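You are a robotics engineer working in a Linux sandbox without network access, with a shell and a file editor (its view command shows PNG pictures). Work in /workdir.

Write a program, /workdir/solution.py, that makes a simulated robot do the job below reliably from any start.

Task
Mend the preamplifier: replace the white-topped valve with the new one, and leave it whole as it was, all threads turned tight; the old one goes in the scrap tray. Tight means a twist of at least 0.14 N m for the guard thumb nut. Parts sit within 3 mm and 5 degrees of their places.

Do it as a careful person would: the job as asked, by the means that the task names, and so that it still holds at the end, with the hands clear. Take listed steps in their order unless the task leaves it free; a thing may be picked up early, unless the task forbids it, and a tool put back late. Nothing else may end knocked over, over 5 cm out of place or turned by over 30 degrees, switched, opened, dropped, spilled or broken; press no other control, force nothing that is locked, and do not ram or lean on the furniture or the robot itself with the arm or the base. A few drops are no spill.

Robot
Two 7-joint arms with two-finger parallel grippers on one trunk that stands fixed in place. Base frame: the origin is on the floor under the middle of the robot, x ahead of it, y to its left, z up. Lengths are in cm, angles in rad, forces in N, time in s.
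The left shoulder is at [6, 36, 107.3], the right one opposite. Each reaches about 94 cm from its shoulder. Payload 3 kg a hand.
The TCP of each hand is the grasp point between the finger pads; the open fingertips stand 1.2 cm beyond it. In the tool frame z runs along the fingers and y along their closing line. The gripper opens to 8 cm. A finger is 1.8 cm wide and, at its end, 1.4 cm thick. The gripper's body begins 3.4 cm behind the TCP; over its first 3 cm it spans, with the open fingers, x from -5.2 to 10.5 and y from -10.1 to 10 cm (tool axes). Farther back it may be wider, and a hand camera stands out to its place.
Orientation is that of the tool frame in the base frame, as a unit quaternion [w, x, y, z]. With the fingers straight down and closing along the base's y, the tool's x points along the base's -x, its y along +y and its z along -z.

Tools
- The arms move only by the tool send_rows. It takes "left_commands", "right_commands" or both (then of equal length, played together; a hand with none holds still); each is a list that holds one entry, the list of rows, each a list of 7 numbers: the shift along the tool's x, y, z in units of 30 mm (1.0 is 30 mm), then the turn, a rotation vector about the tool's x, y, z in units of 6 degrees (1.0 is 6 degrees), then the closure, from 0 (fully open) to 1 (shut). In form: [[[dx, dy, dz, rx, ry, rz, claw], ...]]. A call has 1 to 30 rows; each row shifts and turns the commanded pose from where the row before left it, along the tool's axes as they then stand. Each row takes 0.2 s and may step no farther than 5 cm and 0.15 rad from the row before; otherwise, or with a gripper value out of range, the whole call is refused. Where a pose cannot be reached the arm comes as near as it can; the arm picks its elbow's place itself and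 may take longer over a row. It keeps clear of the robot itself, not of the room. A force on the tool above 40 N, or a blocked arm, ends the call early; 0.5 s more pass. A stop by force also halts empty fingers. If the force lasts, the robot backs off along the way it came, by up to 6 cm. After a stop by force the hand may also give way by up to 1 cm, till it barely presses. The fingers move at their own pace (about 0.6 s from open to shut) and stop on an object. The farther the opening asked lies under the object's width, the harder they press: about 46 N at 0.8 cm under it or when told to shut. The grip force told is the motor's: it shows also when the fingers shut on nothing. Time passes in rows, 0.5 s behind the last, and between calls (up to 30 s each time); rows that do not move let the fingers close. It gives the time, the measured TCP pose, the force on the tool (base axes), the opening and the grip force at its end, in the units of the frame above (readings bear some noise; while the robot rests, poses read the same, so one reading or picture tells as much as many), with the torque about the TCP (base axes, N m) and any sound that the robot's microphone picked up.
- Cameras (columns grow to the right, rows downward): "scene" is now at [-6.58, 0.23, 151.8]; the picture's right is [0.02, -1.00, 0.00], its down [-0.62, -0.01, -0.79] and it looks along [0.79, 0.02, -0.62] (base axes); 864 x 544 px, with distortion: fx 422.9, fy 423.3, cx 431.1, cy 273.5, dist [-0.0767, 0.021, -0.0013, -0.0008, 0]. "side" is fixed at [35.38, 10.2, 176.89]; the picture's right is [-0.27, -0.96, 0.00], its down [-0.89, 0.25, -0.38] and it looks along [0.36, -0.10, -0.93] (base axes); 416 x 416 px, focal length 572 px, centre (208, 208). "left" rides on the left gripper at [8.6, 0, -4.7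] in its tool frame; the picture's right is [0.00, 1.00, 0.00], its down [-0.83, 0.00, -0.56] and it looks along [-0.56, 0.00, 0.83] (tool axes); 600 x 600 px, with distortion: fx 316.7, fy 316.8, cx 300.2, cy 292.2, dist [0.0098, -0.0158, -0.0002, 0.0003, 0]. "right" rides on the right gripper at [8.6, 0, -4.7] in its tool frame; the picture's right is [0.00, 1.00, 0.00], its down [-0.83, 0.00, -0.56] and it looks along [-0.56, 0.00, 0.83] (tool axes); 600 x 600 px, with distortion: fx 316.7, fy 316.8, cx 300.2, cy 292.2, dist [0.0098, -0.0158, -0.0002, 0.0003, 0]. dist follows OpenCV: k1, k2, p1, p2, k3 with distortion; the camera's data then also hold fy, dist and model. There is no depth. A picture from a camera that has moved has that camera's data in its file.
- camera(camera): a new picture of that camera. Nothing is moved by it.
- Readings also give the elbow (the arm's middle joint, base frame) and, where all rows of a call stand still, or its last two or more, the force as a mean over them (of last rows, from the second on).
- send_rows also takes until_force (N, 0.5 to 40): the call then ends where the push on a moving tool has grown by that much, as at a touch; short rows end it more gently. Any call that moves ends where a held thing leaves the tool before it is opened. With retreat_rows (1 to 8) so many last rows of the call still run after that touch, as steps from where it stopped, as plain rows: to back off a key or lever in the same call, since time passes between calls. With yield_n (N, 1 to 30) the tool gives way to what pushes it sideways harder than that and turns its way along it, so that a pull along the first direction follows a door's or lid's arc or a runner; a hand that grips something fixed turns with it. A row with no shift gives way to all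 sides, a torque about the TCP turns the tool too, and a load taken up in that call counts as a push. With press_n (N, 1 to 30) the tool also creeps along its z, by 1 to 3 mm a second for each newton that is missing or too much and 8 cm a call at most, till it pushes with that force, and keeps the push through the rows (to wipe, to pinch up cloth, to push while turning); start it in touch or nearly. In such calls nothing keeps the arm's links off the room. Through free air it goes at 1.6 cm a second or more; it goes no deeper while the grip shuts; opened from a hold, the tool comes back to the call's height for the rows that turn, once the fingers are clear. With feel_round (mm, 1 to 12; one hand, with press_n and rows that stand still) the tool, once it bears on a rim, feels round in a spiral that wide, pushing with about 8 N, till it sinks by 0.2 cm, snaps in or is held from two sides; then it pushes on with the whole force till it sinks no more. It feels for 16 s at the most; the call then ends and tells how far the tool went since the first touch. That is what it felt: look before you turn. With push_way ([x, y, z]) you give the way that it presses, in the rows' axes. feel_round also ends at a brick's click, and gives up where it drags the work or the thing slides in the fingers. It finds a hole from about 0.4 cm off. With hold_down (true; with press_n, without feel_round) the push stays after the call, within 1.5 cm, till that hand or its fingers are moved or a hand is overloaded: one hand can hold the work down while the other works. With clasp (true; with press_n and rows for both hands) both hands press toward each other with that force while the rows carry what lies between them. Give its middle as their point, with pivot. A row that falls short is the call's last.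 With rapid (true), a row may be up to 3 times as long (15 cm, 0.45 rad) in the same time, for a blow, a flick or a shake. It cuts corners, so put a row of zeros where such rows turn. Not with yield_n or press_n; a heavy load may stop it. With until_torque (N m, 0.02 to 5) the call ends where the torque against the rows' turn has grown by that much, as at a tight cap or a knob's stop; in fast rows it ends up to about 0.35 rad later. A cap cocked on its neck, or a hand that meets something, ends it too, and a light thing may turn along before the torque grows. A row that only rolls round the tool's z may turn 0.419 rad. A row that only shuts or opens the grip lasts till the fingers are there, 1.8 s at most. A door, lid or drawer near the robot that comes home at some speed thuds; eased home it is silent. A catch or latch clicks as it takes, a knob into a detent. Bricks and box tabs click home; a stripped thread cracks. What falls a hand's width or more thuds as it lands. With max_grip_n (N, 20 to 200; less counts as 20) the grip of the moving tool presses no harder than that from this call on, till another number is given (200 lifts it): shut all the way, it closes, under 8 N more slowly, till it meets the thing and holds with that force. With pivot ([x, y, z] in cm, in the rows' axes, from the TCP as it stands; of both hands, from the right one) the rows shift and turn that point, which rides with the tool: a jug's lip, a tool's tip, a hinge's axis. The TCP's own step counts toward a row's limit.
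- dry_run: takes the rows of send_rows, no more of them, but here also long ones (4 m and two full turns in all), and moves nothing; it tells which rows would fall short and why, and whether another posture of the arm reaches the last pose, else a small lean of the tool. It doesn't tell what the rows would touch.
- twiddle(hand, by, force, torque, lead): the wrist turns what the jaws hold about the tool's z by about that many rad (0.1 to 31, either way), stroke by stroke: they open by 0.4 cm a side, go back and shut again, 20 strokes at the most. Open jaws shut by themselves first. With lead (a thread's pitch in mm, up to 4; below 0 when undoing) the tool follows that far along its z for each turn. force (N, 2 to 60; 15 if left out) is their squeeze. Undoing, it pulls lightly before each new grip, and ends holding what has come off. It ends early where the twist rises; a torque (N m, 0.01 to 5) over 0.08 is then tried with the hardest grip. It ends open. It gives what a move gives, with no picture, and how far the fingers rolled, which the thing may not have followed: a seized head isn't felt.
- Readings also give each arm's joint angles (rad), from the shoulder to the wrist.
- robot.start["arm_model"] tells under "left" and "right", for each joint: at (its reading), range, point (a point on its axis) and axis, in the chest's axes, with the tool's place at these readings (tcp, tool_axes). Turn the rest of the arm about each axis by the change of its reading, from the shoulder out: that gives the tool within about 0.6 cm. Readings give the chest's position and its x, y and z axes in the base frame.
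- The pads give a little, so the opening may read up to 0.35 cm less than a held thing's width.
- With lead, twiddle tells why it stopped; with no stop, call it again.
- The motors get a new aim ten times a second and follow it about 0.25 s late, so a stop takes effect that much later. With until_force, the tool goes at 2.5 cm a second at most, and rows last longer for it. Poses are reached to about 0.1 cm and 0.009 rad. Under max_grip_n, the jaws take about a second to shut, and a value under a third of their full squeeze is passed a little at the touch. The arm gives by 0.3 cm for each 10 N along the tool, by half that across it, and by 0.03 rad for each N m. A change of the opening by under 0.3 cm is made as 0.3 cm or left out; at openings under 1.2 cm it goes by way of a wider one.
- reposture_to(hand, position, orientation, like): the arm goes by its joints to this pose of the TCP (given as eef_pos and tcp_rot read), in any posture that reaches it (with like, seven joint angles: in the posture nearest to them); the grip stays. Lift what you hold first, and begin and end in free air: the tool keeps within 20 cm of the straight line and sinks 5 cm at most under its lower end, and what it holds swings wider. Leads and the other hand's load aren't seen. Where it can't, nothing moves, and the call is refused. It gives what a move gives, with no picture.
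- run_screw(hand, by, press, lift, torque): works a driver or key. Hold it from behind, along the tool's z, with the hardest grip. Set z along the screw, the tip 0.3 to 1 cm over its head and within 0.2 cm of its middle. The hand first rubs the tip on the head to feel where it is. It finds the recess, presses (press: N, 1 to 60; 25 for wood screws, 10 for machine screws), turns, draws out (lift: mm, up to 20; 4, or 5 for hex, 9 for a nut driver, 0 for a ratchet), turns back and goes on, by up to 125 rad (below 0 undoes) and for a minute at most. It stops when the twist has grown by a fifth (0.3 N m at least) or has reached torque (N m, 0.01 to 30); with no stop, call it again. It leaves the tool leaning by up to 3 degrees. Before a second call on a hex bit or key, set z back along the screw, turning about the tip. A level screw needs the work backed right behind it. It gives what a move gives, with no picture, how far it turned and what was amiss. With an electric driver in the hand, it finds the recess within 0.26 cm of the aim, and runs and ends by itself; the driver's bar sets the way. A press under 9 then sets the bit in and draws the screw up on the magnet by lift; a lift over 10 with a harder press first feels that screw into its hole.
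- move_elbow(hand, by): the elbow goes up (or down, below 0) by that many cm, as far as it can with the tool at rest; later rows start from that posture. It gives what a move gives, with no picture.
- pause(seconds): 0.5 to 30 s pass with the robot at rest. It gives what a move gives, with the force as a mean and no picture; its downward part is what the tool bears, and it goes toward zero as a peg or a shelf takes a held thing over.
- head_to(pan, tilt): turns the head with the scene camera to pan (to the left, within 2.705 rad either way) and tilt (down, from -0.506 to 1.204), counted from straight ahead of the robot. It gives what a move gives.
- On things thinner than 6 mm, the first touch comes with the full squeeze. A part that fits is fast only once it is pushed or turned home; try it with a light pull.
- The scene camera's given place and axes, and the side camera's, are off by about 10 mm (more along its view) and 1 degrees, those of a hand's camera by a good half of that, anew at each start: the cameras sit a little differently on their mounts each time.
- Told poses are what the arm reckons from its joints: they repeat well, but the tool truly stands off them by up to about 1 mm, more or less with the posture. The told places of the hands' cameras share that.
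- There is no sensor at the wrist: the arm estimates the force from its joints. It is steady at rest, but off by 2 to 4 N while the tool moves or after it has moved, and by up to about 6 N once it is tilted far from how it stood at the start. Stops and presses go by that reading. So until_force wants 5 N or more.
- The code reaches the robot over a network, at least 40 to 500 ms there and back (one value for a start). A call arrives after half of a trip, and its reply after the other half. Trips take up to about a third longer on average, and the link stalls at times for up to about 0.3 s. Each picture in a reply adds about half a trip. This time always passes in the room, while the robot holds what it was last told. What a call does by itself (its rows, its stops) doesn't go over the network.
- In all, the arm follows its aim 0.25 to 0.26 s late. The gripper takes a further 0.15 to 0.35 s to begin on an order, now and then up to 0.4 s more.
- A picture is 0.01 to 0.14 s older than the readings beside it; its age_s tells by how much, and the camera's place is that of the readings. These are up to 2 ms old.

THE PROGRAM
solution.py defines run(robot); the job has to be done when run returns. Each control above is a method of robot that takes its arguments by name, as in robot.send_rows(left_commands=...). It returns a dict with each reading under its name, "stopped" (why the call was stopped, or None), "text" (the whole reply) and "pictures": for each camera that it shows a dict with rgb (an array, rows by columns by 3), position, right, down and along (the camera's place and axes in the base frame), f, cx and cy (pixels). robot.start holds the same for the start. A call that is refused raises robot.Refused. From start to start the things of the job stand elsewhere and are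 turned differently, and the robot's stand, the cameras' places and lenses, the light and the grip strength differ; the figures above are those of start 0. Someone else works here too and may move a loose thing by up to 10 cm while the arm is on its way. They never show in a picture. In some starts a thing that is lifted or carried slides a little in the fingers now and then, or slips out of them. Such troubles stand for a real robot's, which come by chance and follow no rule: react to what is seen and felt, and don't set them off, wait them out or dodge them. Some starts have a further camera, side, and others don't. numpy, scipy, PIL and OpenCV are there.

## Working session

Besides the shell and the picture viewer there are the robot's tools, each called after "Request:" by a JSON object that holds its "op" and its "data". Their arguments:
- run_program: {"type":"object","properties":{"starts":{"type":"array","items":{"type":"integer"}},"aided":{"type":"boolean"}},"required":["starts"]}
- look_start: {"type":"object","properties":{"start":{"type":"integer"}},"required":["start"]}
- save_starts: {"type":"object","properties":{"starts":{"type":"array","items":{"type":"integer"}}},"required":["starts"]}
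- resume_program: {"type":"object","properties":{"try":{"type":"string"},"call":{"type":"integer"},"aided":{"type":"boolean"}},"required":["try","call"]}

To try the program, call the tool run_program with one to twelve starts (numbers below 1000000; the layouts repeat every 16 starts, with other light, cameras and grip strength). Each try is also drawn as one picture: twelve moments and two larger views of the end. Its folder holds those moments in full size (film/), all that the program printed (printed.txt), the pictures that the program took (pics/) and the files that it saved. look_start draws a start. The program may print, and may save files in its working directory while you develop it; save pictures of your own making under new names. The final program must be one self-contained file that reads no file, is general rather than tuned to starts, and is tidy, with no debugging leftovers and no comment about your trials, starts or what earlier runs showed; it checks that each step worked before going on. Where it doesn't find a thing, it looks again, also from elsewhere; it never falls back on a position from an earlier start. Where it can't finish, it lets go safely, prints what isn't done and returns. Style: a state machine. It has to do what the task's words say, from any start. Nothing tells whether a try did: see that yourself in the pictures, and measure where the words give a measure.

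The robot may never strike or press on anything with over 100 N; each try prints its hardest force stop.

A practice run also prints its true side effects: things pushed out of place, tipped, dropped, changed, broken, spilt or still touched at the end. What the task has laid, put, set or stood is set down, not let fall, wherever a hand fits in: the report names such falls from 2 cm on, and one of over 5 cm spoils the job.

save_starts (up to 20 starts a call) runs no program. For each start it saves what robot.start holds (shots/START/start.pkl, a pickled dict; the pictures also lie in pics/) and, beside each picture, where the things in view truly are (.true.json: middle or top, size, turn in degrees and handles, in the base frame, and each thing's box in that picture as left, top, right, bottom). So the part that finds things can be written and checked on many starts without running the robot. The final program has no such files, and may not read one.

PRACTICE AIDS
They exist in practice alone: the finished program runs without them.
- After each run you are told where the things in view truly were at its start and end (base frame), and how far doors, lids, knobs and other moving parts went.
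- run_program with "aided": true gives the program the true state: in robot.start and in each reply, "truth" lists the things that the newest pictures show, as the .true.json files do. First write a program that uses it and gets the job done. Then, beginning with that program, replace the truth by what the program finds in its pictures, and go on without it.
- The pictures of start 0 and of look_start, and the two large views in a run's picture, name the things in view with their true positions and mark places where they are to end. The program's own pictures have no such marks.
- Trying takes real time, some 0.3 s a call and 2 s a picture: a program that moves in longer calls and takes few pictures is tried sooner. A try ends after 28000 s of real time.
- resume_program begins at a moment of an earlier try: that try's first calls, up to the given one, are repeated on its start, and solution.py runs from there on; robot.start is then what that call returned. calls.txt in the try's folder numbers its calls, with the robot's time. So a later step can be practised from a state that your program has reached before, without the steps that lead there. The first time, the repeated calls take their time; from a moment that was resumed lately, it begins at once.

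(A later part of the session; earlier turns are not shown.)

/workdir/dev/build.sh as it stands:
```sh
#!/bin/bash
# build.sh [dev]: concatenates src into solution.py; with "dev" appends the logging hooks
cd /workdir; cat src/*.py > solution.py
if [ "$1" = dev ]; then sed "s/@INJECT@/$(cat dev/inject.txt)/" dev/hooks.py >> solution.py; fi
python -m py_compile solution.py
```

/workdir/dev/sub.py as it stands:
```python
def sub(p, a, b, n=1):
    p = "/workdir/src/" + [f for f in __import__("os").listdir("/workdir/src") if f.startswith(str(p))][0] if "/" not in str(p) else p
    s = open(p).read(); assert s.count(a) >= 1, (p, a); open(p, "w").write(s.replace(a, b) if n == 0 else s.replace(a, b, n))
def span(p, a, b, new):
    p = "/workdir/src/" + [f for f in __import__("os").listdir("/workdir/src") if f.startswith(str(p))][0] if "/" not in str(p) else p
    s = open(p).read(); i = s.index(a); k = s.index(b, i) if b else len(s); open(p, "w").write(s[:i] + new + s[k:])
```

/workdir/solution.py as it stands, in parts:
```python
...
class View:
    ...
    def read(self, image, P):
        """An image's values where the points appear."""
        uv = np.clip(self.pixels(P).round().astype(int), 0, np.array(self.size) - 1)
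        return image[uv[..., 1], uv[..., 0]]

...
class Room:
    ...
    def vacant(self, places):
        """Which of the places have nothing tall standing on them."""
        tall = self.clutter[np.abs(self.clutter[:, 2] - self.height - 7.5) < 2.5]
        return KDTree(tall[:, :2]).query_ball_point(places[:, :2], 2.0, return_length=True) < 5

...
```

Request:
{"op": "run_program", "data": {"starts": [125,126,127,128,129,130,131,132,133,135,136,137]}}

```text
start 125: the program crashed; ended at 62 s after 34 calls; force stops 0; side effects: none; picture: runs/045_start125/film.png
truly, at the start (base frame, cm): guard plate middle [71.1, 15.0, 93.9], turned -90.0 degrees; valve middle [69.2, 39.5, 81.5], turned 82.0 degrees; valve shield middle [71.1, 15.0, 88.8], turned -90.0 degrees; guard thumb nut middle [71.1, 20.6, 95.1], turned -90.0 degrees; guard thumb nut middle [71.1, 9.4, 95.1], turned -90.0 degrees; white-topped valve middle [71.1, 15.0, 88.7], turned -90.0 degrees; scrap tray top [73.6, -19.8, 80.4], turned -57.0 degrees; scrap tray middle [73.6, -19.8, 81.2], turned -57.0 degrees; pencil middle [92.3, -13.4, 88.9], turned -29.0 degrees; pen middle [92.6, -16.5, 87.5], turned 29.0 degrees; pen middle [94.9, -17.8, 87.5], turned 91.0 degrees
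truly, at the end (base frame, cm): guard plate middle [71.1, 15.0, 93.9], turned -90.0 degrees; valve middle [69.2, 39.5, 81.5], turned 82.0 degrees; valve shield middle [71.1, 15.0, 88.8], turned -90.0 degrees; guard thumb nut middle [71.1, 20.6, 95.1], turned -90.0 degrees; guard thumb nut middle [71.1, 9.4, 95.1], turned -90.0 degrees; white-topped valve middle [71.1, 15.0, 88.7], turned -90.0 degrees; scrap tray top [73.6, -19.8, 80.4], turned -57.0 degrees; valve preamplifier middle [72.3, 15.0, 87.7], turned -90.0 degrees; preamplifier leaflet middle [90.5, 17.4, 93.3], turned -88.0 degrees; pencil middle [92.3, -13.4, 88.9], turned -29.0 degrees; valve holder middle [75.6, 31.6, 81.0], turned -93.0 degrees; pen middle [92.6, -16.5, 87.5], turned 29.0 degrees; marker pen middle [95.3, -13.3, 87.1], turned 17.0 degrees; pen middle [97.5, -13.6, 87.5], turned -152.0 degrees; scrap tray middle [73.6, -19.8, 81.2], turned -57.0 degrees; pen middle [94.9, -17.8, 87.5], turned 91.0 degrees
truly, parts that move: top sideboard drawer slides from 0 (shut) to 308 (open) mm: 0 at the start, 0 to 0 on the way, 0 at the end
Traceback (most recent call last):
  File "solution.py", line 2422, in run
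    Job(robot).run()
    ~~~~~~~~~~~~~~^^
  File "solution.py", line 1961, in run
    state, trouble = steps[state](), None
                     ~~~~~~~~~~~~^^
  File "solution.py", line 2097, in survey
    self.take_stock(self.amp.pose[:3, 3], [pair[0] for pair in pairs[1:]] + views[5:9:2])
    ~~~~~~~~~~~~~~~^^^^^^^^^^^^^^^^^^^^^^^^^^^^^^^^^^^^^^^^^^^^^^^^^^^^^^^^^^^^^^^^^^^^^^
  File "solution.py", line 1478, in take_stock
    self.seek(views, part, None, least)
    ~~~~~~~~~^^^^^^^^^^^^^^^^^^^^^^^^^^
  File "solution.py", line 1429, in seek
    far = np.linalg.norm((places - part.middle)[:, :2], axis=1)
                                   ^^^^^^^^^^^
  File "solution.py", line 387, in middle
    return carry(self.pose, self.kind.middle)
  File "solution.py", line 70, in carry
    return np.asarray(P, float) @ T[:3, :3].T + T[:3, 3]
                                  ~^^^^^^^^
TypeError: 'NoneType' object is not subscriptable

start 126: the program crashed; ended at 54 s after 34 calls; force stops 0; side effects: none; picture: runs/045_start126/film.png
truly, at the start (base frame, cm): guard plate middle [71.1, 5.0, 93.9], turned -90.0 degrees; valve middle [66.9, 29.1, 81.5], turned -103.0 degrees; valve shield middle [71.1, 5.0, 88.8], turned -90.0 degrees; guard thumb nut middle [71.1, 10.6, 95.1], turned -90.0 degrees; guard thumb nut middle [71.1, -0.6, 95.1], turned -90.0 degrees; white-topped valve middle [71.1, 5.0, 88.7], turned -90.0 degrees; scrap tray top [70.6, -17.0, 80.4], turned -94.0 degrees; valve holder middle [71.5, 19.1, 81.0], turned -114.0 degrees; scrap tray middle [70.6, -17.0, 81.2], turned -94.0 degrees; valve preamplifier middle [72.3, 5.0, 87.7], turned -90.0 degrees
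truly, at the end (base frame, cm): guard plate middle [71.1, 5.0, 93.9], turned -90.0 degrees; valve middle [66.9, 29.1, 81.5], turned -103.0 degrees; valve shield middle [71.1, 5.0, 88.8], turned -90.0 degrees; guard thumb nut middle [71.1, 10.6, 95.1], turned -90.0 degrees; guard thumb nut middle [71.1, -0.6, 95.1], turned -90.0 degrees; white-topped valve middle [71.1, 5.0, 88.7], turned -90.0 degrees; scrap tray top [70.6, -17.0, 80.4], turned -94.0 degrees; valve preamplifier middle [72.3, 5.0, 87.7], turned -90.0 degrees; preamplifier leaflet middle [91.8, 8.0, 93.3], turned -88.0 degrees; scrap tray middle [70.6, -17.0, 81.2], turned -94.0 degrees; valve holder middle [71.5, 19.1, 81.0], turned -114.0 degrees; pencil middle [92.3, -23.4, 88.9], turned -29.0 degrees; pen middle [92.6, -26.5, 87.5], turned 29.0 degrees; marker pen middle [95.3, -23.3, 87.1], turned 17.0 degrees; pen middle [97.5, -23.6, 87.5], turned -152.0 degrees; pen middle [94.9, -27.8, 87.5], turned 91.0 degrees
truly, parts that move: top sideboard drawer slides from 0 (shut) to 308 (open) mm: 0 at the start, 0 to 0 on the way, 0 at the end
Traceback (most recent call last):
  File "solution.py", line 2422, in run
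    Job(robot).run()
    ~~~~~~~~~~~~~~^^
  File "solution.py", line 1961, in run
    state, trouble = steps[state](), None
                     ~~~~~~~~~~~~^^
  File "solution.py", line 2097, in survey
    self.take_stock(self.amp.pose[:3, 3], [pair[0] for pair in pairs[1:]] + views[5:9:2])
    ~~~~~~~~~~~~~~~^^^^^^^^^^^^^^^^^^^^^^^^^^^^^^^^^^^^^^^^^^^^^^^^^^^^^^^^^^^^^^^^^^^^^^
  File "solution.py", line 1478, in take_stock
    self.seek(views, part, None, least)
    ~~~~~~~~~^^^^^^^^^^^^^^^^^^^^^^^^^^
  File "solution.py", line 1429, in seek
    far = np.linalg.norm((places - part.middle)[:, :2], axis=1)
                                   ^^^^^^^^^^^
  File "solution.py", line 387, in middle
    return carry(self.pose, self.kind.middle)
  File "solution.py", line 70, in carry
    return np.asarray(P, float) @ T[:3, :3].T + T[:3, 3]
                                  ~^^^^^^^^
TypeError: 'NoneType' object is not subscriptable

start 127: the program crashed; ended at 55 s after 34 calls; force stops 0; side effects: none; picture: runs/045_start127/film.png
truly, at the start (base frame, cm): guard plate middle [76.1, 5.0, 93.9], turned -90.0 degrees; valve middle [83.9, 19.6, 81.5], turned -57.0 degrees; valve shield middle [76.1, 5.0, 88.8], turned -90.0 degrees; guard thumb nut middle [76.1, 10.6, 95.1], turned -90.0 degrees; guard thumb nut middle [76.1, -0.6, 95.1], turned -90.0 degrees; white-topped valve middle [76.1, 5.0, 88.7], turned -90.0 degrees; scrap tray top [75.3, -17.0, 80.4], turned -91.0 degrees; scrap tray middle [75.3, -17.0, 81.2], turned -91.0 degrees; valve holder middle [76.0, 23.2, 81.0], turned -96.0 degrees; valve preamplifier middle [77.3, 5.0, 87.7], turned -90.0 degrees
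truly, at the end (base frame, cm): guard plate middle [76.1, 5.0, 93.9], turned -90.0 degrees; valve middle [83.9, 19.6, 81.5], turned -57.0 degrees; valve shield middle [76.1, 5.0, 88.8], turned -90.0 degrees; guard thumb nut middle [76.1, 10.6, 95.1], turned -90.0 degrees; guard thumb nut middle [76.1, -0.6, 95.1], turned -90.0 degrees; white-topped valve middle [76.1, 5.0, 88.7], turned -90.0 degrees; scrap tray top [75.3, -17.0, 80.4], turned -91.0 degrees; valve preamplifier middle [77.3, 5.0, 87.7], turned -90.0 degrees; preamplifier leaflet middle [98.2, 5.0, 93.3], turned -90.0 degrees; scrap tray middle [75.3, -17.0, 81.2], turned -91.0 degrees; pencil middle [97.3, -23.4, 88.9], turned -29.0 degrees; valve holder middle [76.0, 23.2, 81.0], turned -96.0 degrees; pen middle [97.6, -26.5, 87.5], turned 29.0 degrees; marker pen middle [100.3, -23.3, 87.1], turned 17.0 degrees; pen middle [102.5, -23.6, 87.5], turned -152.0 degrees; pen middle [99.9, -27.8, 87.5], turned 91.0 degrees
truly, parts that move: top sideboard drawer slides from 0 (shut) to 308 (open) mm: 0 at the start, 0 to 0 on the way, 0 at the end
Traceback (most recent call last):
  File "solution.py", line 2422, in run
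    Job(robot).run()
    ~~~~~~~~~~~~~~^^
  File "solution.py", line 1961, in run
    state, trouble = steps[state](), None
                     ~~~~~~~~~~~~^^
  File "solution.py", line 2097, in survey
    self.take_stock(self.amp.pose[:3, 3], [pair[0] for pair in pairs[1:]] + views[5:9:2])
    ~~~~~~~~~~~~~~~^^^^^^^^^^^^^^^^^^^^^^^^^^^^^^^^^^^^^^^^^^^^^^^^^^^^^^^^^^^^^^^^^^^^^^
  File "solution.py", line 1478, in take_stock
    self.seek(views, part, None, least)
    ~~~~~~~~~^^^^^^^^^^^^^^^^^^^^^^^^^^
  File "solution.py", line 1429, in seek
    far = np.linalg.norm((places - part.middle)[:, :2], axis=1)
                                   ^^^^^^^^^^^
  File "solution.py", line 387, in middle
    return carry(self.pose, self.kind.middle)
  File "solution.py", line 70, in carry
    return np.asarray(P, float) @ T[:3, :3].T + T[:3, 3]
                                  ~^^^^^^^^
TypeError: 'NoneType' object is not subscriptable

start 128: the program crashed; ended at 51 s after 34 calls; force stops 0; side effects: none; picture: runs/045_start128/film.png
truly, at the start (base frame, cm): guard plate middle [76.1, 5.0, 93.9], turned -90.0 degrees; valve middle [73.6, 22.3, 81.5], turned 145.0 degrees; valve shield middle [76.1, 5.0, 88.8], turned -90.0 degrees; guard thumb nut middle [76.1, 10.6, 95.1], turned -90.0 degrees; guard thumb nut middle [76.1, -0.6, 95.1], turned -90.0 degrees; white-topped valve middle [76.1, 5.0, 88.7], turned -90.0 degrees; scrap tray top [77.2, -16.3, 80.4], turned -98.0 degrees; scrap tray middle [77.2, -16.3, 81.2], turned -98.0 degrees; valve holder middle [78.5, 18.8, 81.0], turned -71.0 degrees; pencil middle [97.3, -23.4, 88.9], turned -29.0 degrees; valve preamplifier middle [77.3, 5.0, 87.7], turned -90.0 degrees
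truly, at the end (base frame, cm): guard plate middle [76.1, 5.0, 93.9], turned -90.0 degrees; valve middle [73.6, 22.3, 81.5], turned 145.0 degrees; valve shield middle [76.1, 5.0, 88.8], turned -90.0 degrees; guard thumb nut middle [76.1, 10.6, 95.1], turned -90.0 degrees; guard thumb nut middle [76.1, -0.6, 95.1], turned -90.0 degrees; white-topped valve middle [76.1, 5.0, 88.7], turned -90.0 degrees; scrap tray top [77.2, -16.3, 80.4], turned -98.0 degrees; valve preamplifier middle [77.3, 5.0, 87.7], turned -90.0 degrees; preamplifier leaflet middle [96.2, 7.4, 93.3], turned -89.0 degrees; scrap tray middle [77.2, -16.3, 81.2], turned -98.0 degrees; valve holder middle [78.5, 18.8, 81.0], turned -71.0 degrees; pencil middle [97.3, -23.4, 88.9], turned -29.0 degrees; pen middle [97.6, -26.5, 87.5], turned 29.0 degrees; marker pen middle [100.3, -23.3, 87.1], turned 17.0 degrees; pen middle [102.5, -23.6, 87.5], turned -152.0 degrees; pen middle [99.9, -27.8, 87.5], turned 91.0 degrees
Traceback (most recent call last):
  File "solution.py", line 2422, in run
    Job(robot).run()
    ~~~~~~~~~~~~~~^^
  File "solution.py", line 1961, in run
    state, trouble = steps[state](), None
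                     ~~~~~~~~~~~~^^
  File "solution.py", line 2097, in survey
    self.take_stock(self.amp.pose[:3, 3], [pair[0] for pair in pairs[1:]] + views[5:9:2])
    ~~~~~~~~~~~~~~~^^^^^^^^^^^^^^^^^^^^^^^^^^^^^^^^^^^^^^^^^^^^^^^^^^^^^^^^^^^^^^^^^^^^^^
  File "solution.py", line 1478, in take_stock
    self.seek(views, part, None, least)
    ~~~~~~~~~^^^^^^^^^^^^^^^^^^^^^^^^^^
  File "solution.py", line 1429, in seek
    far = np.linalg.norm((places - part.middle)[:, :2], axis=1)
                                   ^^^^^^^^^^^
  File "solution.py", line 387, in middle
    return carry(self.pose, self.kind.middle)
  File "solution.py", line 70, in carry
    return np.asarray(P, float) @ T[:3, :3].T + T[:3, 3]
                                  ~^^^^^^^^
TypeError: 'NoneType' object is not subscriptable

start 129: the program crashed; ended at 57 s after 34 calls; force stops 0; side effects: none; picture: runs/045_start129/film.png
truly, at the start (base frame, cm): guard plate middle [66.1, 20.0, 93.9], turned -90.0 degrees; valve middle [69.1, 39.4, 81.5], turned 94.0 degrees; valve shield middle [66.1, 20.0, 88.8], turned -90.0 degrees; guard thumb nut middle [66.1, 25.6, 95.1], turned -90.0 degrees; guard thumb nut middle [66.1, 14.4, 95.1], turned -90.0 degrees; white-topped valve middle [66.1, 20.0, 88.7], turned -90.0 degrees; scrap tray top [69.1, -13.7, 80.4], turned -62.0 degrees; scrap tray middle [69.1, -13.7, 81.2], turned -62.0 degrees; pencil middle [87.3, -8.4, 88.9], turned -29.0 degrees; valve holder middle [69.3, 33.8, 81.0], turned -123.0 degrees; pen middle [87.6, -11.5, 87.5], turned 29.0 degrees; pen middle [89.9, -12.8, 87.5], turned 91.0 degrees; valve preamplifier middle [67.3, 20.0, 87.7], turned -90.0 degrees; marker pen middle [90.3,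 -8.3, 87.1], turned 17.0 degrees; pencil middle [92.8, -11.6, 88.9], turned 150.0 degrees; pen middle [92.5, -8.6, 87.5], turned -152.0 degrees
truly, at the end (base frame, cm): guard plate middle [66.1, 20.0, 93.9], turned -90.0 degrees; valve middle [69.1, 39.4, 81.5], turned 94.0 degrees; valve shield middle [66.1, 20.0, 88.8], turned -90.0 degrees; guard thumb nut middle [66.1, 25.6, 95.1], turned -90.0 degrees; guard thumb nut middle [66.1, 14.4, 95.1], turned -90.0 degrees; white-topped valve middle [66.1, 20.0, 88.7], turned -90.0 degrees; scrap tray top [69.1, -13.7, 80.4], turned -62.0 degrees; valve preamplifier middle [67.3, 20.0, 87.7], turned -90.0 degrees; preamplifier leaflet middle [87.0, 19.5, 93.3], turned -91.0 degrees; pencil middle [87.3, -8.4, 88.9], turned -29.0 degrees; valve holder middle [69.3, 33.8, 81.0], turned -123.0 degrees; pen middle [87.6, -11.5, 87.5], turned 29.0 degrees; marker pen middle [90.3, -8.3, 87.1], turned 17.0 degrees; scrap tray middle [69.1, -13.7, 81.2], turned -62.0 degrees; pen middle [92.5, -8.6, 87.5], turned -152.0 degrees; pen middle [89.9, -12.8, 87.5], turned 91.0 degrees
truly, parts that move: top sideboard drawer slides from 0 (shut) to 308 (open) mm: 0 at the start, 0 to 0 on the way, 0 at the end
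Traceback (most recent call last):
  File "solution.py", line 2422, in run
    Job(robot).run()
    ~~~~~~~~~~~~~~^^
  File "solution.py", line 1961, in run
    state, trouble = steps[state](), None
                     ~~~~~~~~~~~~^^
  File "solution.py", line 2097, in survey
    self.take_stock(self.amp.pose[:3, 3], [pair[0] for pair in pairs[1:]] + views[5:9:2])
    ~~~~~~~~~~~~~~~^^^^^^^^^^^^^^^^^^^^^^^^^^^^^^^^^^^^^^^^^^^^^^^^^^^^^^^^^^^^^^^^^^^^^^
  File "solution.py", line 1478, in take_stock
    self.seek(views, part, None, least)
    ~~~~~~~~~^^^^^^^^^^^^^^^^^^^^^^^^^^
  File "solution.py", line 1429, in seek
    far = np.linalg.norm((places - part.middle)[:, :2], axis=1)
                                   ^^^^^^^^^^^
  File "solution.py", line 387, in middle
    return carry(self.pose, self.kind.middle)
  File "solution.py", line 70, in carry
    return np.asarray(P, float) @ T[:3, :3].T + T[:3, 3]
                                  ~^^^^^^^^
TypeError: 'NoneType' object is not subscriptable

start 130: the program crashed; ended at 53 s after 34 calls; force stops 0; side effects: none; picture: runs/045_start130/film.png
truly, at the start (base frame, cm): guard plate middle [76.1, 5.0, 93.9], turned -90.0 degrees; valve middle [81.5, 25.0, 81.5], turned -130.0 degrees; valve shield middle [76.1, 5.0, 88.8], turned -90.0 degrees; guard thumb nut middle [76.1, 10.6, 95.1], turned -90.0 degrees; guard thumb nut middle [76.1, -0.6, 95.1], turned -90.0 degrees; white-topped valve middle [76.1, 5.0, 88.7], turned -90.0 degrees; scrap tray top [77.5, -22.2, 80.4], turned -76.0 degrees; scrap tray middle [77.5, -22.2, 81.2], turned -76.0 degrees
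truly, at the end (base frame, cm): guard plate middle [76.1, 5.0, 93.9], turned -90.0 degrees; valve middle [81.5, 25.0, 81.5], turned -130.0 degrees; valve shield middle [76.1, 5.0, 88.8], turned -90.0 degrees; guard thumb nut middle [76.1, 10.6, 95.1], turned -90.0 degrees; guard thumb nut middle [76.1, -0.6, 95.1], turned -90.0 degrees; white-topped valve middle [76.1, 5.0, 88.7], turned -90.0 degrees; scrap tray top [77.5, -22.2, 80.4], turned -76.0 degrees; valve preamplifier middle [77.3, 5.0, 87.7], turned -90.0 degrees; preamplifier leaflet middle [98.2, 5.0, 93.3], turned -90.0 degrees; scrap tray middle [77.5, -22.2, 81.2], turned -76.0 degrees; pencil middle [97.3, -23.4, 88.9], turned -29.0 degrees; pen middle [97.6, -26.5, 87.5], turned 29.0 degrees; valve holder middle [74.7, 23.6, 81.0], turned -117.0 degrees; marker pen middle [100.3, -23.3, 87.1], turned 17.0 degrees; pen middle [102.5, -23.6, 87.5], turned -152.0 degrees; pen middle [99.9, -27.8, 87.5], turned 91.0 degrees
truly, parts that move: top sideboard drawer slides from 0 (shut) to 308 (open) mm: 0 at the start, 0 to 0 on the way, 0 at the end
Traceback (most recent call last):
  File "solution.py", line 2422, in run
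    Job(robot).run()
    ~~~~~~~~~~~~~~^^
  File "solution.py", line 1961, in run
    state, trouble = steps[state](), None
                     ~~~~~~~~~~~~^^
  File "solution.py", line 2097, in survey
    self.take_stock(self.amp.pose[:3, 3], [pair[0] for pair in pairs[1:]] + views[5:9:2])
    ~~~~~~~~~~~~~~~^^^^^^^^^^^^^^^^^^^^^^^^^^^^^^^^^^^^^^^^^^^^^^^^^^^^^^^^^^^^^^^^^^^^^^
  File "solution.py", line 1478, in take_stock
    self.seek(views, part, None, least)
    ~~~~~~~~~^^^^^^^^^^^^^^^^^^^^^^^^^^
  File "solution.py", line 1429, in seek
    far = np.linalg.norm((places - part.middle)[:, :2], axis=1)
                                   ^^^^^^^^^^^
  File "solution.py", line 387, in middle
    return carry(self.pose, self.kind.middle)
  File "solution.py", line 70, in carry
    return np.asarray(P, float) @ T[:3, :3].T + T[:3, 3]
                                  ~^^^^^^^^
TypeError: 'NoneType' object is not subscriptable

start 131: the program crashed; ended at 63 s after 34 calls; force stops 0; side effects: none; picture: runs/045_start131/film.png
truly, at the start (base frame, cm): guard plate middle [76.1, 15.0, 93.9], turned -90.0 degrees; valve middle [74.5, 40.7, 81.5], turned -75.0 degrees; valve shield middle [76.1, 15.0, 88.8], turned -90.0 degrees; guard thumb nut middle [76.1, 20.6, 95.1], turned -90.0 degrees; guard thumb nut middle [76.1, 9.4, 95.1], turned -90.0 degrees; white-topped valve middle [76.1, 15.0, 88.7], turned -90.0 degrees; scrap tray top [80.2, -20.0, 80.4], turned -61.0 degrees; scrap tray middle [80.2, -20.0, 81.2], turned -61.0 degrees; pencil middle [97.3, -13.4, 88.9], turned -29.0 degrees; pen middle [97.6, -16.5, 87.5], turned 29.0 degrees
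truly, at the end (base frame, cm): guard plate middle [76.1, 15.0, 93.9], turned -90.0 degrees; valve middle [74.5, 40.7, 81.5], turned -75.0 degrees; valve shield middle [76.1, 15.0, 88.8], turned -90.0 degrees; guard thumb nut middle [76.1, 20.6, 95.1], turned -90.0 degrees; guard thumb nut middle [76.1, 9.4, 95.1], turned -90.0 degrees; white-topped valve middle [76.1, 15.0, 88.7], turned -90.0 degrees; scrap tray top [80.2, -20.0, 80.4], turned -61.0 degrees; valve preamplifier middle [77.3, 15.0, 87.7], turned -90.0 degrees; preamplifier leaflet middle [98.2, 15.0, 93.3], turned -90.0 degrees; pencil middle [97.3, -13.4, 88.9], turned -29.0 degrees; valve holder middle [84.0, 28.7, 81.0], turned -83.0 degrees; pen middle [97.6, -16.5, 87.5], turned 29.0 degrees; scrap tray middle [80.2, -20.0, 81.2], turned -61.0 degrees; marker pen middle [100.3, -13.3, 87.1], turned 17.0 degrees; pen middle [102.5, -13.6, 87.5], turned -152.0 degrees; pen middle [99.9, -17.8, 87.5], turned 91.0 degrees
truly, parts that move: top sideboard drawer slides from 0 (shut) to 308 (open) mm: 0 at the start, 0 to 0 on the way, 0 at the end
Traceback (most recent call last):
  File "solution.py", line 2422, in run
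    Job(robot).run()
    ~~~~~~~~~~~~~~^^
  File "solution.py", line 1961, in run
    state, trouble = steps[state](), None
                     ~~~~~~~~~~~~^^
  File "solution.py", line 2097, in survey
    self.take_stock(self.amp.pose[:3, 3], [pair[0] for pair in pairs[1:]] + views[5:9:2])
    ~~~~~~~~~~~~~~~^^^^^^^^^^^^^^^^^^^^^^^^^^^^^^^^^^^^^^^^^^^^^^^^^^^^^^^^^^^^^^^^^^^^^^
  File "solution.py", line 1478, in take_stock
    self.seek(views, part, None, least)
    ~~~~~~~~~^^^^^^^^^^^^^^^^^^^^^^^^^^
  File "solution.py", line 1429, in seek
    far = np.linalg.norm((places - part.middle)[:, :2], axis=1)
                                   ^^^^^^^^^^^
  File "solution.py", line 387, in middle
    return carry(self.pose, self.kind.middle)
  File "solution.py", line 70, in carry
    return np.asarray(P, float) @ T[:3, :3].T + T[:3, 3]
                                  ~^^^^^^^^
TypeError: 'NoneType' object is not subscriptable

start 132: the program crashed; ended at 57 s after 34 calls; force stops 0; side effects: none; picture: runs/045_start132/film.png
truly, at the start (base frame, cm): guard plate middle [76.1, 5.0, 93.9], turned -90.0 degrees; valve middle [78.5, 25.6, 81.5], turned -97.0 degrees; valve shield middle [76.1, 5.0, 88.8], turned -90.0 degrees; guard thumb nut middle [76.1, 10.6, 95.1], turned -90.0 degrees; guard thumb nut middle [76.1, -0.6, 95.1], turned -90.0 degrees; white-topped valve middle [76.1, 5.0, 88.7], turned -90.0 degrees; scrap tray top [78.3, -14.8, 80.4], turned -58.0 degrees; scrap tray middle [78.3, -14.8, 81.2], turned -58.0 degrees
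truly, at the end (base frame, cm): guard plate middle [76.1, 5.0, 93.9], turned -90.0 degrees; valve middle [78.5, 25.6, 81.5], turned -97.0 degrees; valve shield middle [76.1, 5.0, 88.8], turned -90.0 degrees; guard thumb nut middle [76.1, 10.6, 95.1], turned -90.0 degrees; guard thumb nut middle [76.1, -0.6, 95.1], turned -90.0 degrees; white-topped valve middle [76.1, 5.0, 88.7], turned -90.0 degrees; scrap tray top [78.3, -14.8, 80.4], turned -58.0 degrees; valve preamplifier middle [77.3, 5.0, 87.7], turned -90.0 degrees; preamplifier leaflet middle [97.0, 6.8, 93.3], turned -91.0 degrees; scrap tray middle [78.3, -14.8, 81.2], turned -58.0 degrees; valve holder middle [78.2, 18.3, 81.0], turned -82.0 degrees; pencil middle [97.3, -23.4, 88.9], turned -29.0 degrees; pen middle [97.6, -26.5, 87.5], turned 29.0 degrees; marker pen middle [100.3, -23.3, 87.1], turned 17.0 degrees; pen middle [102.5, -23.6, 87.5], turned -152.0 degrees; pen middle [99.9, -27.8, 87.5], turned 91.0 degrees
truly, parts that move: top sideboard drawer slides from 0 (shut) to 308 (open) mm: 0 at the start, 0 to 0 on the way, 0 at the end
Traceback (most recent call last):
  File "solution.py", line 2422, in run
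    Job(robot).run()
    ~~~~~~~~~~~~~~^^
  File "solution.py", line 1961, in run
    state, trouble = steps[state](), None
                     ~~~~~~~~~~~~^^
  File "solution.py", line 2097, in survey
    self.take_stock(self.amp.pose[:3, 3], [pair[0] for pair in pairs[1:]] + views[5:9:2])
    ~~~~~~~~~~~~~~~^^^^^^^^^^^^^^^^^^^^^^^^^^^^^^^^^^^^^^^^^^^^^^^^^^^^^^^^^^^^^^^^^^^^^^
  File "solution.py", line 1478, in take_stock
    self.seek(views, part, None, least)
    ~~~~~~~~~^^^^^^^^^^^^^^^^^^^^^^^^^^
  File "solution.py", line 1429, in seek
    far = np.linalg.norm((places - part.middle)[:, :2], axis=1)
                                   ^^^^^^^^^^^
  File "solution.py", line 387, in middle
    return carry(self.pose, self.kind.middle)
  File "solution.py", line 70, in carry
    return np.asarray(P, float) @ T[:3, :3].T + T[:3, 3]
                                  ~^^^^^^^^
TypeError: 'NoneType' object is not subscriptable

start 133: the program crashed; ended at 52 s after 34 calls; force stops 0; side effects: none; picture: runs/045_start133/film.png
truly, at the start (base frame, cm): guard plate middle [71.1, 10.0, 93.9], turned -90.0 degrees; valve middle [71.8, 34.0, 81.5], turned 119.0 degrees; valve shield middle [71.1, 10.0, 88.8], turned -90.0 degrees; guard thumb nut middle [71.1, 15.6, 95.1], turned -90.0 degrees; guard thumb nut middle [71.1, 4.4, 95.1], turned -90.0 degrees; white-topped valve middle [71.1, 10.0, 88.7], turned -90.0 degrees; scrap tray top [71.9, -22.6, 80.4], turned -113.0 degrees; scrap tray middle [71.9, -22.6, 81.2], turned -113.0 degrees; valve holder middle [72.1, 23.8, 81.0], turned -92.0 degrees; pencil middle [92.3, -18.4, 88.9], turned -29.0 degrees
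truly, at the end (base frame, cm): guard plate middle [71.1, 10.0, 93.9], turned -90.0 degrees; valve middle [71.8, 34.0, 81.5], turned 119.0 degrees; valve shield middle [71.1, 10.0, 88.8], turned -90.0 degrees; guard thumb nut middle [71.1, 15.6, 95.1], turned -90.0 degrees; guard thumb nut middle [71.1, 4.4, 95.1], turned -90.0 degrees; white-topped valve middle [71.1, 10.0, 88.7], turned -90.0 degrees; scrap tray top [71.9, -22.6, 80.4], turned -113.0 degrees; valve preamplifier middle [72.3, 10.0, 87.7], turned -90.0 degrees; preamplifier leaflet middle [90.9, 8.4, 93.3], turned -93.0 degrees; valve holder middle [72.1, 23.8, 81.0], turned -92.0 degrees; pencil middle [92.3, -18.4, 88.9], turned -29.0 degrees; pen middle [92.6, -21.5, 87.5], turned 29.0 degrees; scrap tray middle [71.9, -22.6, 81.2], turned -113.0 degrees; marker pen middle [95.3, -18.3, 87.1], turned 17.0 degrees; pen middle [97.5, -18.6, 87.5], turned -152.0 degrees; pen middle [94.9, -22.8, 87.5], turned 91.0 degrees
truly, parts that move: top sideboard drawer slides from 0 (shut) to 308 (open) mm: 0 at the start, 0 to 0 on the way, 0 at the end
Traceback (most recent call last):
  File "solution.py", line 2422, in run
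    Job(robot).run()
    ~~~~~~~~~~~~~~^^
  File "solution.py", line 1961, in run
    state, trouble = steps[state](), None
                     ~~~~~~~~~~~~^^
  File "solution.py", line 2097, in survey
    self.take_stock(self.amp.pose[:3, 3], [pair[0] for pair in pairs[1:]] + views[5:9:2])
    ~~~~~~~~~~~~~~~^^^^^^^^^^^^^^^^^^^^^^^^^^^^^^^^^^^^^^^^^^^^^^^^^^^^^^^^^^^^^^^^^^^^^^
  File "solution.py", line 1478, in take_stock
    self.seek(views, part, None, least)
    ~~~~~~~~~^^^^^^^^^^^^^^^^^^^^^^^^^^
  File "solution.py", line 1429, in seek
    far = np.linalg.norm((places - part.middle)[:, :2], axis=1)
                                   ^^^^^^^^^^^
  File "solution.py", line 387, in middle
    return carry(self.pose, self.kind.middle)
  File "solution.py", line 70, in carry
    return np.asarray(P, float) @ T[:3, :3].T + T[:3, 3]
                                  ~^^^^^^^^
TypeError: 'NoneType' object is not subscriptable

start 135: the program crashed; ended at 52 s after 34 calls; force stops 0; side effects: none; picture: runs/045_start135/film.png
truly, at the start (base frame, cm): guard plate middle [66.1, 10.0, 93.9], turned -90.0 degrees; valve middle [65.5, -6.8, 81.5], turned -91.0 degrees; valve shield middle [66.1, 10.0, 88.8], turned -90.0 degrees; guard thumb nut middle [66.1, 15.6, 95.1], turned -90.0 degrees; guard thumb nut middle [66.1, 4.4, 95.1], turned -90.0 degrees; white-topped valve middle [66.1, 10.0, 88.7], turned -90.0 degrees; scrap tray top [74.4, -22.3, 80.4], turned -106.0 degrees; valve holder middle [63.6, 23.4, 81.0], turned -77.0 degrees; valve preamplifier middle [67.3, 10.0, 87.7], turned -90.0 degrees; scrap tray middle [74.4, -22.3, 81.2], turned -106.0 degrees; pencil middle [87.3, -18.4, 88.9], turned -29.0 degrees; pen middle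 [87.6, -21.5, 87.5], turned 29.0 degrees
truly, at the end (base frame, cm): guard plate middle [66.1, 10.0, 93.9], turned -90.0 degrees; valve middle [65.5, -6.8, 81.5], turned -91.0 degrees; valve shield middle [66.1, 10.0, 88.8], turned -90.0 degrees; guard thumb nut middle [66.1, 15.6, 95.1], turned -90.0 degrees; guard thumb nut middle [66.1, 4.4, 95.1], turned -90.0 degrees; white-topped valve middle [66.1, 10.0, 88.7], turned -90.0 degrees; scrap tray top [74.4, -22.3, 80.4], turned -106.0 degrees; valve preamplifier middle [67.3, 10.0, 87.7], turned -90.0 degrees; preamplifier leaflet middle [85.7, 7.8, 93.3], turned -88.0 degrees; pencil middle [87.3, -18.4, 88.9], turned -29.0 degrees; valve holder middle [63.6, 23.4, 81.0], turned -77.0 degrees; pen middle [87.6, -21.5, 87.5], turned 29.0 degrees; marker pen middle [90.3, -18.3, 87.1], turned 17.0 degrees; scrap tray middle [74.4, -22.3, 81.2], turned -106.0 degrees; pen middle [92.5, -18.6, 87.5], turned -152.0 degrees; pen middle [89.9, -22.8, 87.5], turned 91.0 degrees
truly, parts that move: top sideboard drawer slides from 0 (shut) to 308 (open) mm: 0 at the start, 0 to 0 on the way, 0 at the end
Traceback (most recent call last):
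  File "solution.py", line 2422, in run
    Job(robot).run()
    ~~~~~~~~~~~~~~^^
  File "solution.py", line 1961, in run
    state, trouble = steps[state](), None
                     ~~~~~~~~~~~~^^
  File "solution.py", line 2097, in survey
    self.take_stock(self.amp.pose[:3, 3], [pair[0] for pair in pairs[1:]] + views[5:9:2])
    ~~~~~~~~~~~~~~~^^^^^^^^^^^^^^^^^^^^^^^^^^^^^^^^^^^^^^^^^^^^^^^^^^^^^^^^^^^^^^^^^^^^^^
  File "solution.py", line 1478, in take_stock
    self.seek(views, part, None, least)
    ~~~~~~~~~^^^^^^^^^^^^^^^^^^^^^^^^^^
  File "solution.py", line 1429, in seek
    far = np.linalg.norm((places - part.middle)[:, :2], axis=1)
                                   ^^^^^^^^^^^
  File "solution.py", line 387, in middle
    return carry(self.pose, self.kind.middle)
  File "solution.py", line 70, in carry
    return np.asarray(P, float) @ T[:3, :3].T + T[:3, 3]
                                  ~^^^^^^^^
TypeError: 'NoneType' object is not subscriptable

start 136: the program crashed; ended at 66 s after 34 calls; force stops 0; side effects: none; picture: runs/045_start136/film.png
truly, at the start (base frame, cm): guard plate middle [76.1, 15.0, 93.9], turned -90.0 degrees; valve middle [77.5, 40.3, 81.5], turned 158.0 degrees; valve shield middle [76.1, 15.0, 88.8], turned -90.0 degrees; guard thumb nut middle [76.1, 20.6, 95.1], turned -90.0 degrees; guard thumb nut middle [76.1, 9.4, 95.1], turned -90.0 degrees; white-topped valve middle [76.1, 15.0, 88.7], turned -90.0 degrees; scrap tray top [78.3, -19.1, 80.4], turned -95.0 degrees; scrap tray middle [78.3, -19.1, 81.2], turned -95.0 degrees; pencil middle [97.3, -13.4, 88.9], turned -29.0 degrees; pen middle [97.6, -16.5, 87.5], turned 29.0 degrees; valve preamplifier middle [77.3, 15.0, 87.7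], turned -90.0 degrees; pen middle [99.9, -17.8, 87.5], turned 91.0 degrees; marker pen middle [100.3, -13.3, 87.1], turned 17.0 degrees; pencil middle [102.8, -16.5, 88.9], turned 150.0 degrees; valve holder middle [79.1, 29.4, 81.0], turned -108.0 degrees; pen middle [102.5, -13.6, 87.5], turned -152.0 degrees
truly, at the end (base frame, cm): guard plate middle [76.1, 15.0, 93.9], turned -90.0 degrees; valve middle [77.5, 40.3, 81.5], turned 158.0 degrees; valve shield middle [76.1, 15.0, 88.8], turned -90.0 degrees; guard thumb nut middle [76.1, 20.6, 95.1], turned -90.0 degrees; guard thumb nut middle [76.1, 9.4, 95.1], turned -90.0 degrees; white-topped valve middle [76.1, 15.0, 88.7], turned -90.0 degrees; scrap tray top [78.3, -19.1, 80.4], turned -95.0 degrees; valve preamplifier middle [77.3, 15.0, 87.7], turned -90.0 degrees; preamplifier leaflet middle [96.7, 13.4, 93.3], turned -94.0 degrees; pencil middle [97.3, -13.4, 88.9], turned -29.0 degrees; pen middle [97.6, -16.5, 87.5], turned 29.0 degrees; scrap tray middle [78.3, -19.1, 81.2], turned -95.0 degrees; marker pen middle [100.3, -13.3, 87.1], turned 17.0 degrees; pen middle [102.5, -13.6, 87.5], turned -152.0 degrees; pen middle [99.9, -17.8, 87.5], turned 91.0 degrees; pencil middle [102.8, -16.5, 88.9], turned 150.0 degrees
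truly, parts that move: top sideboard drawer slides from 0 (shut) to 308 (open) mm: 0 at the start, 0 to 0 on the way, 0 at the end
Traceback (most recent call last):
  File "solution.py", line 2422, in run
    Job(robot).run()
    ~~~~~~~~~~~~~~^^
  File "solution.py", line 1961, in run
    state, trouble = steps[state](), None
                     ~~~~~~~~~~~~^^
  File "solution.py", line 2097, in survey
    self.take_stock(self.amp.pose[:3, 3], [pair[0] for pair in pairs[1:]] + views[5:9:2])
    ~~~~~~~~~~~~~~~^^^^^^^^^^^^^^^^^^^^^^^^^^^^^^^^^^^^^^^^^^^^^^^^^^^^^^^^^^^^^^^^^^^^^^
  File "solution.py", line 1478, in take_stock
    self.seek(views, part, None, least)
    ~~~~~~~~~^^^^^^^^^^^^^^^^^^^^^^^^^^
  File "solution.py", line 1429, in seek
    far = np.linalg.norm((places - part.middle)[:, :2], axis=1)
                                   ^^^^^^^^^^^
  File "solution.py", line 387, in middle
    return carry(self.pose, self.kind.middle)
  File "solution.py", line 70, in carry
    return np.asarray(P, float) @ T[:3, :3].T + T[:3, 3]
                                  ~^^^^^^^^
TypeError: 'NoneType' object is not subscriptable

start 137: the program crashed; ended at 60 s after 34 calls; force stops 0; side effects: none; picture: runs/045_start137/film.png
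truly, at the start (base frame, cm): guard plate middle [71.1, 0.0, 93.9], turned -90.0 degrees; valve middle [72.3, 26.4, 81.5], turned 35.0 degrees; valve shield middle [71.1, 0.0, 88.8], turned -90.0 degrees; guard thumb nut middle [71.1, 5.6, 95.1], turned -90.0 degrees; guard thumb nut middle [71.1, -5.6, 95.1], turned -90.0 degrees; white-topped valve middle [71.1, 0.0, 88.7], turned -90.0 degrees; scrap tray top [72.6, -24.3, 80.4], turned -127.0 degrees; scrap tray middle [72.6, -24.3, 81.2], turned -127.0 degrees; pencil middle [92.3, -28.4, 88.9], turned -29.0 degrees; valve holder middle [73.6, 13.5, 81.0], turned -111.0 degrees; pen middle [92.6, -31.5, 87.5], turned 29.0 degrees; valve preamplifier middle [72.3, 0.0, 87.7], turned -90.0 degrees; pen middle [94.9, -32.8, 87.5], turned 91.0 degrees; marker pen middle [95.3, -28.3, 87.1], turned 17.0 degrees; fern middle [88.0, 38.0, 91.9], turned -90.0 degrees; pencil middle [97.8, -31.6, 88.9], turned 150.0 degrees
truly, at the end (base frame, cm): guard plate middle [71.1, 0.0, 93.9], turned -90.0 degrees; valve middle [72.3, 26.4, 81.5], turned 35.0 degrees; valve shield middle [71.1, 0.0, 88.8], turned -90.0 degrees; guard thumb nut middle [71.1, 5.6, 95.1], turned -90.0 degrees; guard thumb nut middle [71.1, -5.6, 95.1], turned -90.0 degrees; white-topped valve middle [71.1, 0.0, 88.7], turned -90.0 degrees; scrap tray top [72.6, -24.3, 80.4], turned -127.0 degrees; valve preamplifier middle [72.3, 0.0, 87.7], turned -90.0 degrees; preamplifier leaflet middle [93.2, 0.0, 93.3], turned -90.0 degrees; scrap tray middle [72.6, -24.3, 81.2], turned -127.0 degrees; valve holder middle [73.6, 13.5, 81.0], turned -111.0 degrees; pencil middle [92.3, -28.4, 88.9], turned -29.0 degrees; pen middle [92.6, -31.5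, 87.5], turned 29.0 degrees; marker pen middle [95.3, -28.3, 87.1], turned 17.0 degrees; pen middle [97.5, -28.6, 87.5], turned -152.0 degrees; pen middle [94.9, -32.8, 87.5], turned 91.0 degrees
truly, parts that move: top sideboard drawer slides from 0 (shut) to 308 (open) mm: 0 at the start, 0 to 0 on the way, 0 at the end
Traceback (most recent call last):
  File "solution.py", line 2422, in run
    Job(robot).run()
    ~~~~~~~~~~~~~~^^
  File "solution.py", line 1961, in run
    state, trouble = steps[state](), None
                     ~~~~~~~~~~~~^^
  File "solution.py", line 2097, in survey
    self.take_stock(self.amp.pose[:3, 3], [pair[0] for pair in pairs[1:]] + views[5:9:2])
    ~~~~~~~~~~~~~~~^^^^^^^^^^^^^^^^^^^^^^^^^^^^^^^^^^^^^^^^^^^^^^^^^^^^^^^^^^^^^^^^^^^^^^
  File "solution.py", line 1478, in take_stock
    self.seek(views, part, None, least)
    ~~~~~~~~~^^^^^^^^^^^^^^^^^^^^^^^^^^
  File "solution.py", line 1429, in seek
    far = np.linalg.norm((places - part.middle)[:, :2], axis=1)
                                   ^^^^^^^^^^^
  File "solution.py", line 387, in middle
    return carry(self.pose, self.kind.middle)
  File "solution.py", line 70, in carry
    return np.asarray(P, float) @ T[:3, :3].T + T[:3, 3]
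                                  ~^^^^^^^^
TypeError: 'NoneType' object is not subscriptable
```

```bash
cd /workdir && python - <<'E'
exec(open("dev/sub.py").read())
sub(50, '''        far = np.linalg.norm((places - part.middle)[:, :2], axis=1)
        places = places[far < radius if radius else self.room.vacant(places)]
''', '''        if radius:
            places = places[np.linalg.norm((places - part.middle)[:, :2], axis=1) < radius]
        else:
            places = places[self.room.vacant(places)]
''')
E
./dev/build.sh; diff <(cat /tmp/src_pretidy/*.py) solution.py | grep '^>' | cut -c3- | sed -n 8,140p | grep -v '"""'
```

```text
        return outside(*(np.maximum(self.lo[k] - P[..., k], P[..., k] - self.hi[k]) for k in range(3)))
        rings = [circle((0, 0, np.sin(a)), np.cos(a), step)[0] for a in (0.5, 1.0, 1.4)]
        return self.centre + np.vstack(rings) * self.size
        rests = [resting(turn(axis, angle) @ self.rest, self.skin) for angle in angles]
        return [Kind(self.shapes, self.tints, rest, range(0, 360, 15), self) for rest in rests]
    [Box((-2.18, -6.8, 0), (2.18, 6.8, 0.98)), Hole(1.19, 0.98), *[Hole(0.33, 0.98, y=y) for y in (-STUD_Y, STUD_Y)]],
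    {"black": lattice([-0.7, 0.7], [-0.7, 0.7], [1.9, 2.8]),
     "grey": lattice([-0.4, 0.4], [-0.4, 0.4], [1, 4.2, 5.6, 7])},
        fx, fy = picture["f"], picture.get("fy", picture["f"])
        self.K = np.array([[fx, 0, picture["cx"]], [0, fy, picture["cy"]], [0, 0, 1]])
        rgb = np.ascontiguousarray(picture["rgb"], np.float32)
        rgb = cv2.remap(rgb, *maps, cv2.INTER_CUBIC, borderMode=cv2.BORDER_REPLICATE)
                 "dark": grey * above(-light, 0.3, 0.3),
                 "black": np.maximum(grey * above(-light, 0.6, 0.4), above(-light, 0.9, 0.4)),
        ahead = carry(inv(self.eye), P)[..., 2] > 1
        inside = (uv > border).all(-1) & (uv < np.array(self.size) - border).all(-1) & ahead
        at = uv[:, None] + along[:, None] * normals[:, None] + off * normals[:, None, ::-1] * (-1, 1)
        u, v = np.moveaxis(at, -1, 0).astype(np.float32)
        profile = profile + cv2.remap(view.rgb, u, v, cv2.INTER_LINEAR, borderMode=cv2.BORDER_REPLICATE) / 3
    seen = (facing > 0.45) & view.shows(P, others).all(0)
    ridge = (light - np.maximum(np.roll(light, 10), np.roll(light, -10))) * seen
            miss = np.hstack([(goals[:, :3, 3] - T[:, :3, 3]) / 30,
                              np.cross(T[:, :3, :3], goals[:, :3, :3], axis=1).sum(2) / 2])
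            turned = rotation(u * tilt) @ self.home[:3, :3] @ rotation(u * spin[:, None] * EZ)
            q, room, forearm = self.chain.step(q, pose(self.home[:3, 3] * (1 - u) + above[:, :3, 3] * u, turned))
            commands = {f"{self.name}_commands": [rows[first:first + 30]]}
            stopped = self.call("send_rows", **commands, **options)["stopped"]
    codes = np.floor(P / size).astype(int) @ (1, 2000, 4000000)
    _, cell, counts = np.unique(codes, return_inverse=True, return_counts=True)
            overreach = np.maximum(0, arm.stretch(trials) - 78.5)
            best = (free.min(0) + 0.3 * free.sum(0) + 0.1 * steps[:, 2] - 1.5 * overreach).argmax()
            moves = dice.uniform(-1, 1, (150, 6)) * np.repeat((1.0, 0.06), 3)
            moves[0] = 0
            trials = poses[-1] @ twist(moves)
                     + np.minimum(self.forearm_room(arm, forearms), 3)
                     + np.minimum(arm.elbow_room - 3 - arm.side * forearms[:, 0, 1], 0))
        low = room.clutter[room.clutter[:, 2] < room.height + 8]
        self.traps = KDTree(np.vstack([low, *traps, arm.shoulder])[:, :2])
        hazards = [self.at(pose(u * moves) @ self.part.pose) for u in np.linspace(0, 1, 12)]
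        return np.mean(hazards, 0) * np.linalg.norm(moves, axis=1)
            height = min(max(a[2], b[2]) + up, 126)
            c, d = (np.r_[p[:2] + back * unit(self.arm.shoulder[:2] - p[:2]), height] for p in (a, b))
            new = dice.normal(0, scatter, 4) * (0.7, 0.7, 1, 0.03)
            new += [np.interp(near, range(len(points)), column) for column in points.T]
        self.low = np.array([0, 0, -45, -roll, -0.5, 0.1, -skew, -0.4])
        self.high = np.array([0, 1, 80, roll, 0.5, 0.85, skew, 0.4])
            back = pose(-carry(MOUNT, (0, 0, far + farther)))
            poses.append(pose(target) @ lean @ turn(EZ, yaw + aside) @ DOWN @ back)
        margins = np.array([free - 1.5, room - 0.1, self.room.forearm_room(arm, forearms),
                            arm.elbow_room - arm.side * forearms[:, 0, 1]])
        others = self.room.bodies([part, *riders])
        alike = resemblance(views, part.kind, part.pose, others, [rider.body for rider in riders])
        if radius:
            places = places[np.linalg.norm((places - part.middle)[:, :2], axis=1) < radius]
        else:
            places = places[self.room.vacant(places)]

        def find(kind):
            return kind, *search(views, kind, places, others, carried, 12 if part.dropped and not kind.propped else 7)

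                target = lost[0] * (1, 1, 0) + (0, dy / 4, self.room.height) if yaw and lost else centre + (0, dy, 0)
            finds = [(*self.rate_seat(views, part, seat), seat) for seat in seats]
            rating, T, seat = max(finds, key=lambda found: found[0])
            ease = self.room.ease(arm, hands, opening, lift, [part, self.other(arm)], joint_room)
            rating[rows] = ease.reshape(len(rows), -1)
        ratings = [self.rate(arm, part, poses, [grip], 4)[0] - grip.cost for arm, grips in ways for grip in grips]
        return np.max(ratings, 0)
                scattered = dice.normal(varied, scatter * (pinch.high - pinch.low))
                varied[:, 1:] = np.clip(scattered, pinch.low, pinch.high)[:, 1:]
        comfort = 0.05 * np.minimum(hand, 2.5) - [0.15 * grip.cost for grip in grips]
        merit = np.minimum(tightest, 0.4) + comfort * np.clip(tightest / 0.2, 0.2, 1)
        rating = self.room.ease(arm, hands, self.grips[part].opening, lift, [self.other(arm)], joint_room)
        rating -= costs + 0.002 * turning
        hazard = np.tile(Hazard(self.room, arm).along(places + 6 * EZ - part.middle), 12)
        costs = 0.2 * hazard - np.minimum(free, 4) / 2 - np.minimum(inset, 4.5) / 3
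        for point, needed in keep_from:
            costs += np.maximum(0, needed - np.linalg.norm((goals[:, :3, 3] - point)[:, :2], axis=1)) / 3
            gains = merit(goals[some]) if merit else 0
            goal = self.best_goal(part, raised(goals[some], 0.15), 4, costs[some] - gains)
        bare = view.tint("wood", under, lambda image: cv2.dilate(image, np.ones((13, 13))))
        if len(under) > 10 and bare.mean() < 0.8:
        drawn = pose(moves) @ part.pose
        room = [self.room.clearance(arm, drawn @ grip.pose, grip.opening, spare=spare) for grip in grips]
        ease = np.min([self.rate(arm, part, pose(u * moves) @ part.pose, bearings, 2) for u in shares[::2]], 0)
        rating = ease / 2 + 2 * gain - [[bearing.cost] for bearing in bearings]
            UPTURNED_NUT: [upending(0.5, 2.05, spin, 180, *leans)
                           for spin in range(0, 360, 30) for leans in ((52, -20), (-20, 52))],
THREAD, PITCH_MM = 0.5, 0.8
TIGHT = 0.22  # N m: the 0.14 that is asked for, and a margin for the arm's estimate of it
# The hand's yaw, tilt and roll (degrees) and the camera's distance for each view that calibrates a camera.
ROUND_OF_VIEWS = (0, 25, 0, 23), (70, 0, 0, 18), (0, 0, -20, 23), (-70, 0, 0, 18), (-130, 0, 0, 23)
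        self.nuts = [Part("left nut", NUT, self.amp, shift(0, STUD_Y, 14.4)),
                     Part("right nut", NUT, self.amp, shift(0, -STUD_Y, 14.4))]
        parts = [self.amp, self.tray, self.holder, self.new, self.old, self.shield, self.plate, *self.nuts]
        super().__init__(robot, parts)
        steps = {State.SURVEY: self.survey, State.STAND_VALVE: self.stand_valve, State.UNDO_NUTS: self.undo_nuts,
                 State.LIFT_PLATE: self.lift_plate, State.LIFT_SHIELD: self.lift_shield,
                 State.SCRAP_VALVE: self.scrap_valve, State.FIT_VALVE: self.fit_valve,
                 State.FIT_SHIELD: self.fit_shield, State.FIT_PLATE: self.fit_plate,
                 State.TIGHTEN_NUTS: self.tighten_nuts, State.INSPECT: self.inspect}
                state, trouble = steps[state](), None
            seats = Seat(self.holder, IN_HOLDER), Seat(self.amp, self.old.seat)
            return [seat for seat in seats if seat.base not in taken]
            others = [(raised(part.seat, THREAD),), (raised(part.seat, 1.1), (0.3, 0.3, 0.1, 8, 8, 0))]
        over_bench = part and self.room.inset(part.middle) > 2
        if over_bench and arm.feel(raised(arm.pose, self.room.height - arm.pose[2, 3]), 0.4):
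                places = lattice(np.arange(0, 45, 0.5), np.arange(-35, 35, 0.5), [0])
                places += *arm.pose[:2, 3], self.room.height
            for yaw, tilt, roll, far in ROUND_OF_VIEWS:
                target = carry(self.amp.pose, (1, 0, 9))
                views.append(self.gaze(arm, target, yaw * arm.side, far, tilt, roll * arm.side))
        meetings = np.concatenate([pose(places) @ turn(EY, -lean) @ turn(EX, -tilt * upper.side)
                                   for lean in (0, 25) for tilt in (35, 50)]) @ turn(EZ, 90 * upper.side)
        self.park(valve, [(self.holder.middle, 9)],
                  lambda goals: self.suit(valve, goals, ways) - np.abs(goals[:, 1, 2]) / 2)
                replies = (arm.twiddle(by=-12.5, force=20, torque=0.5, lead=-PITCH_MM) for _ in range(6))
                if not any("come off" in reply["text"] for reply in replies):
```

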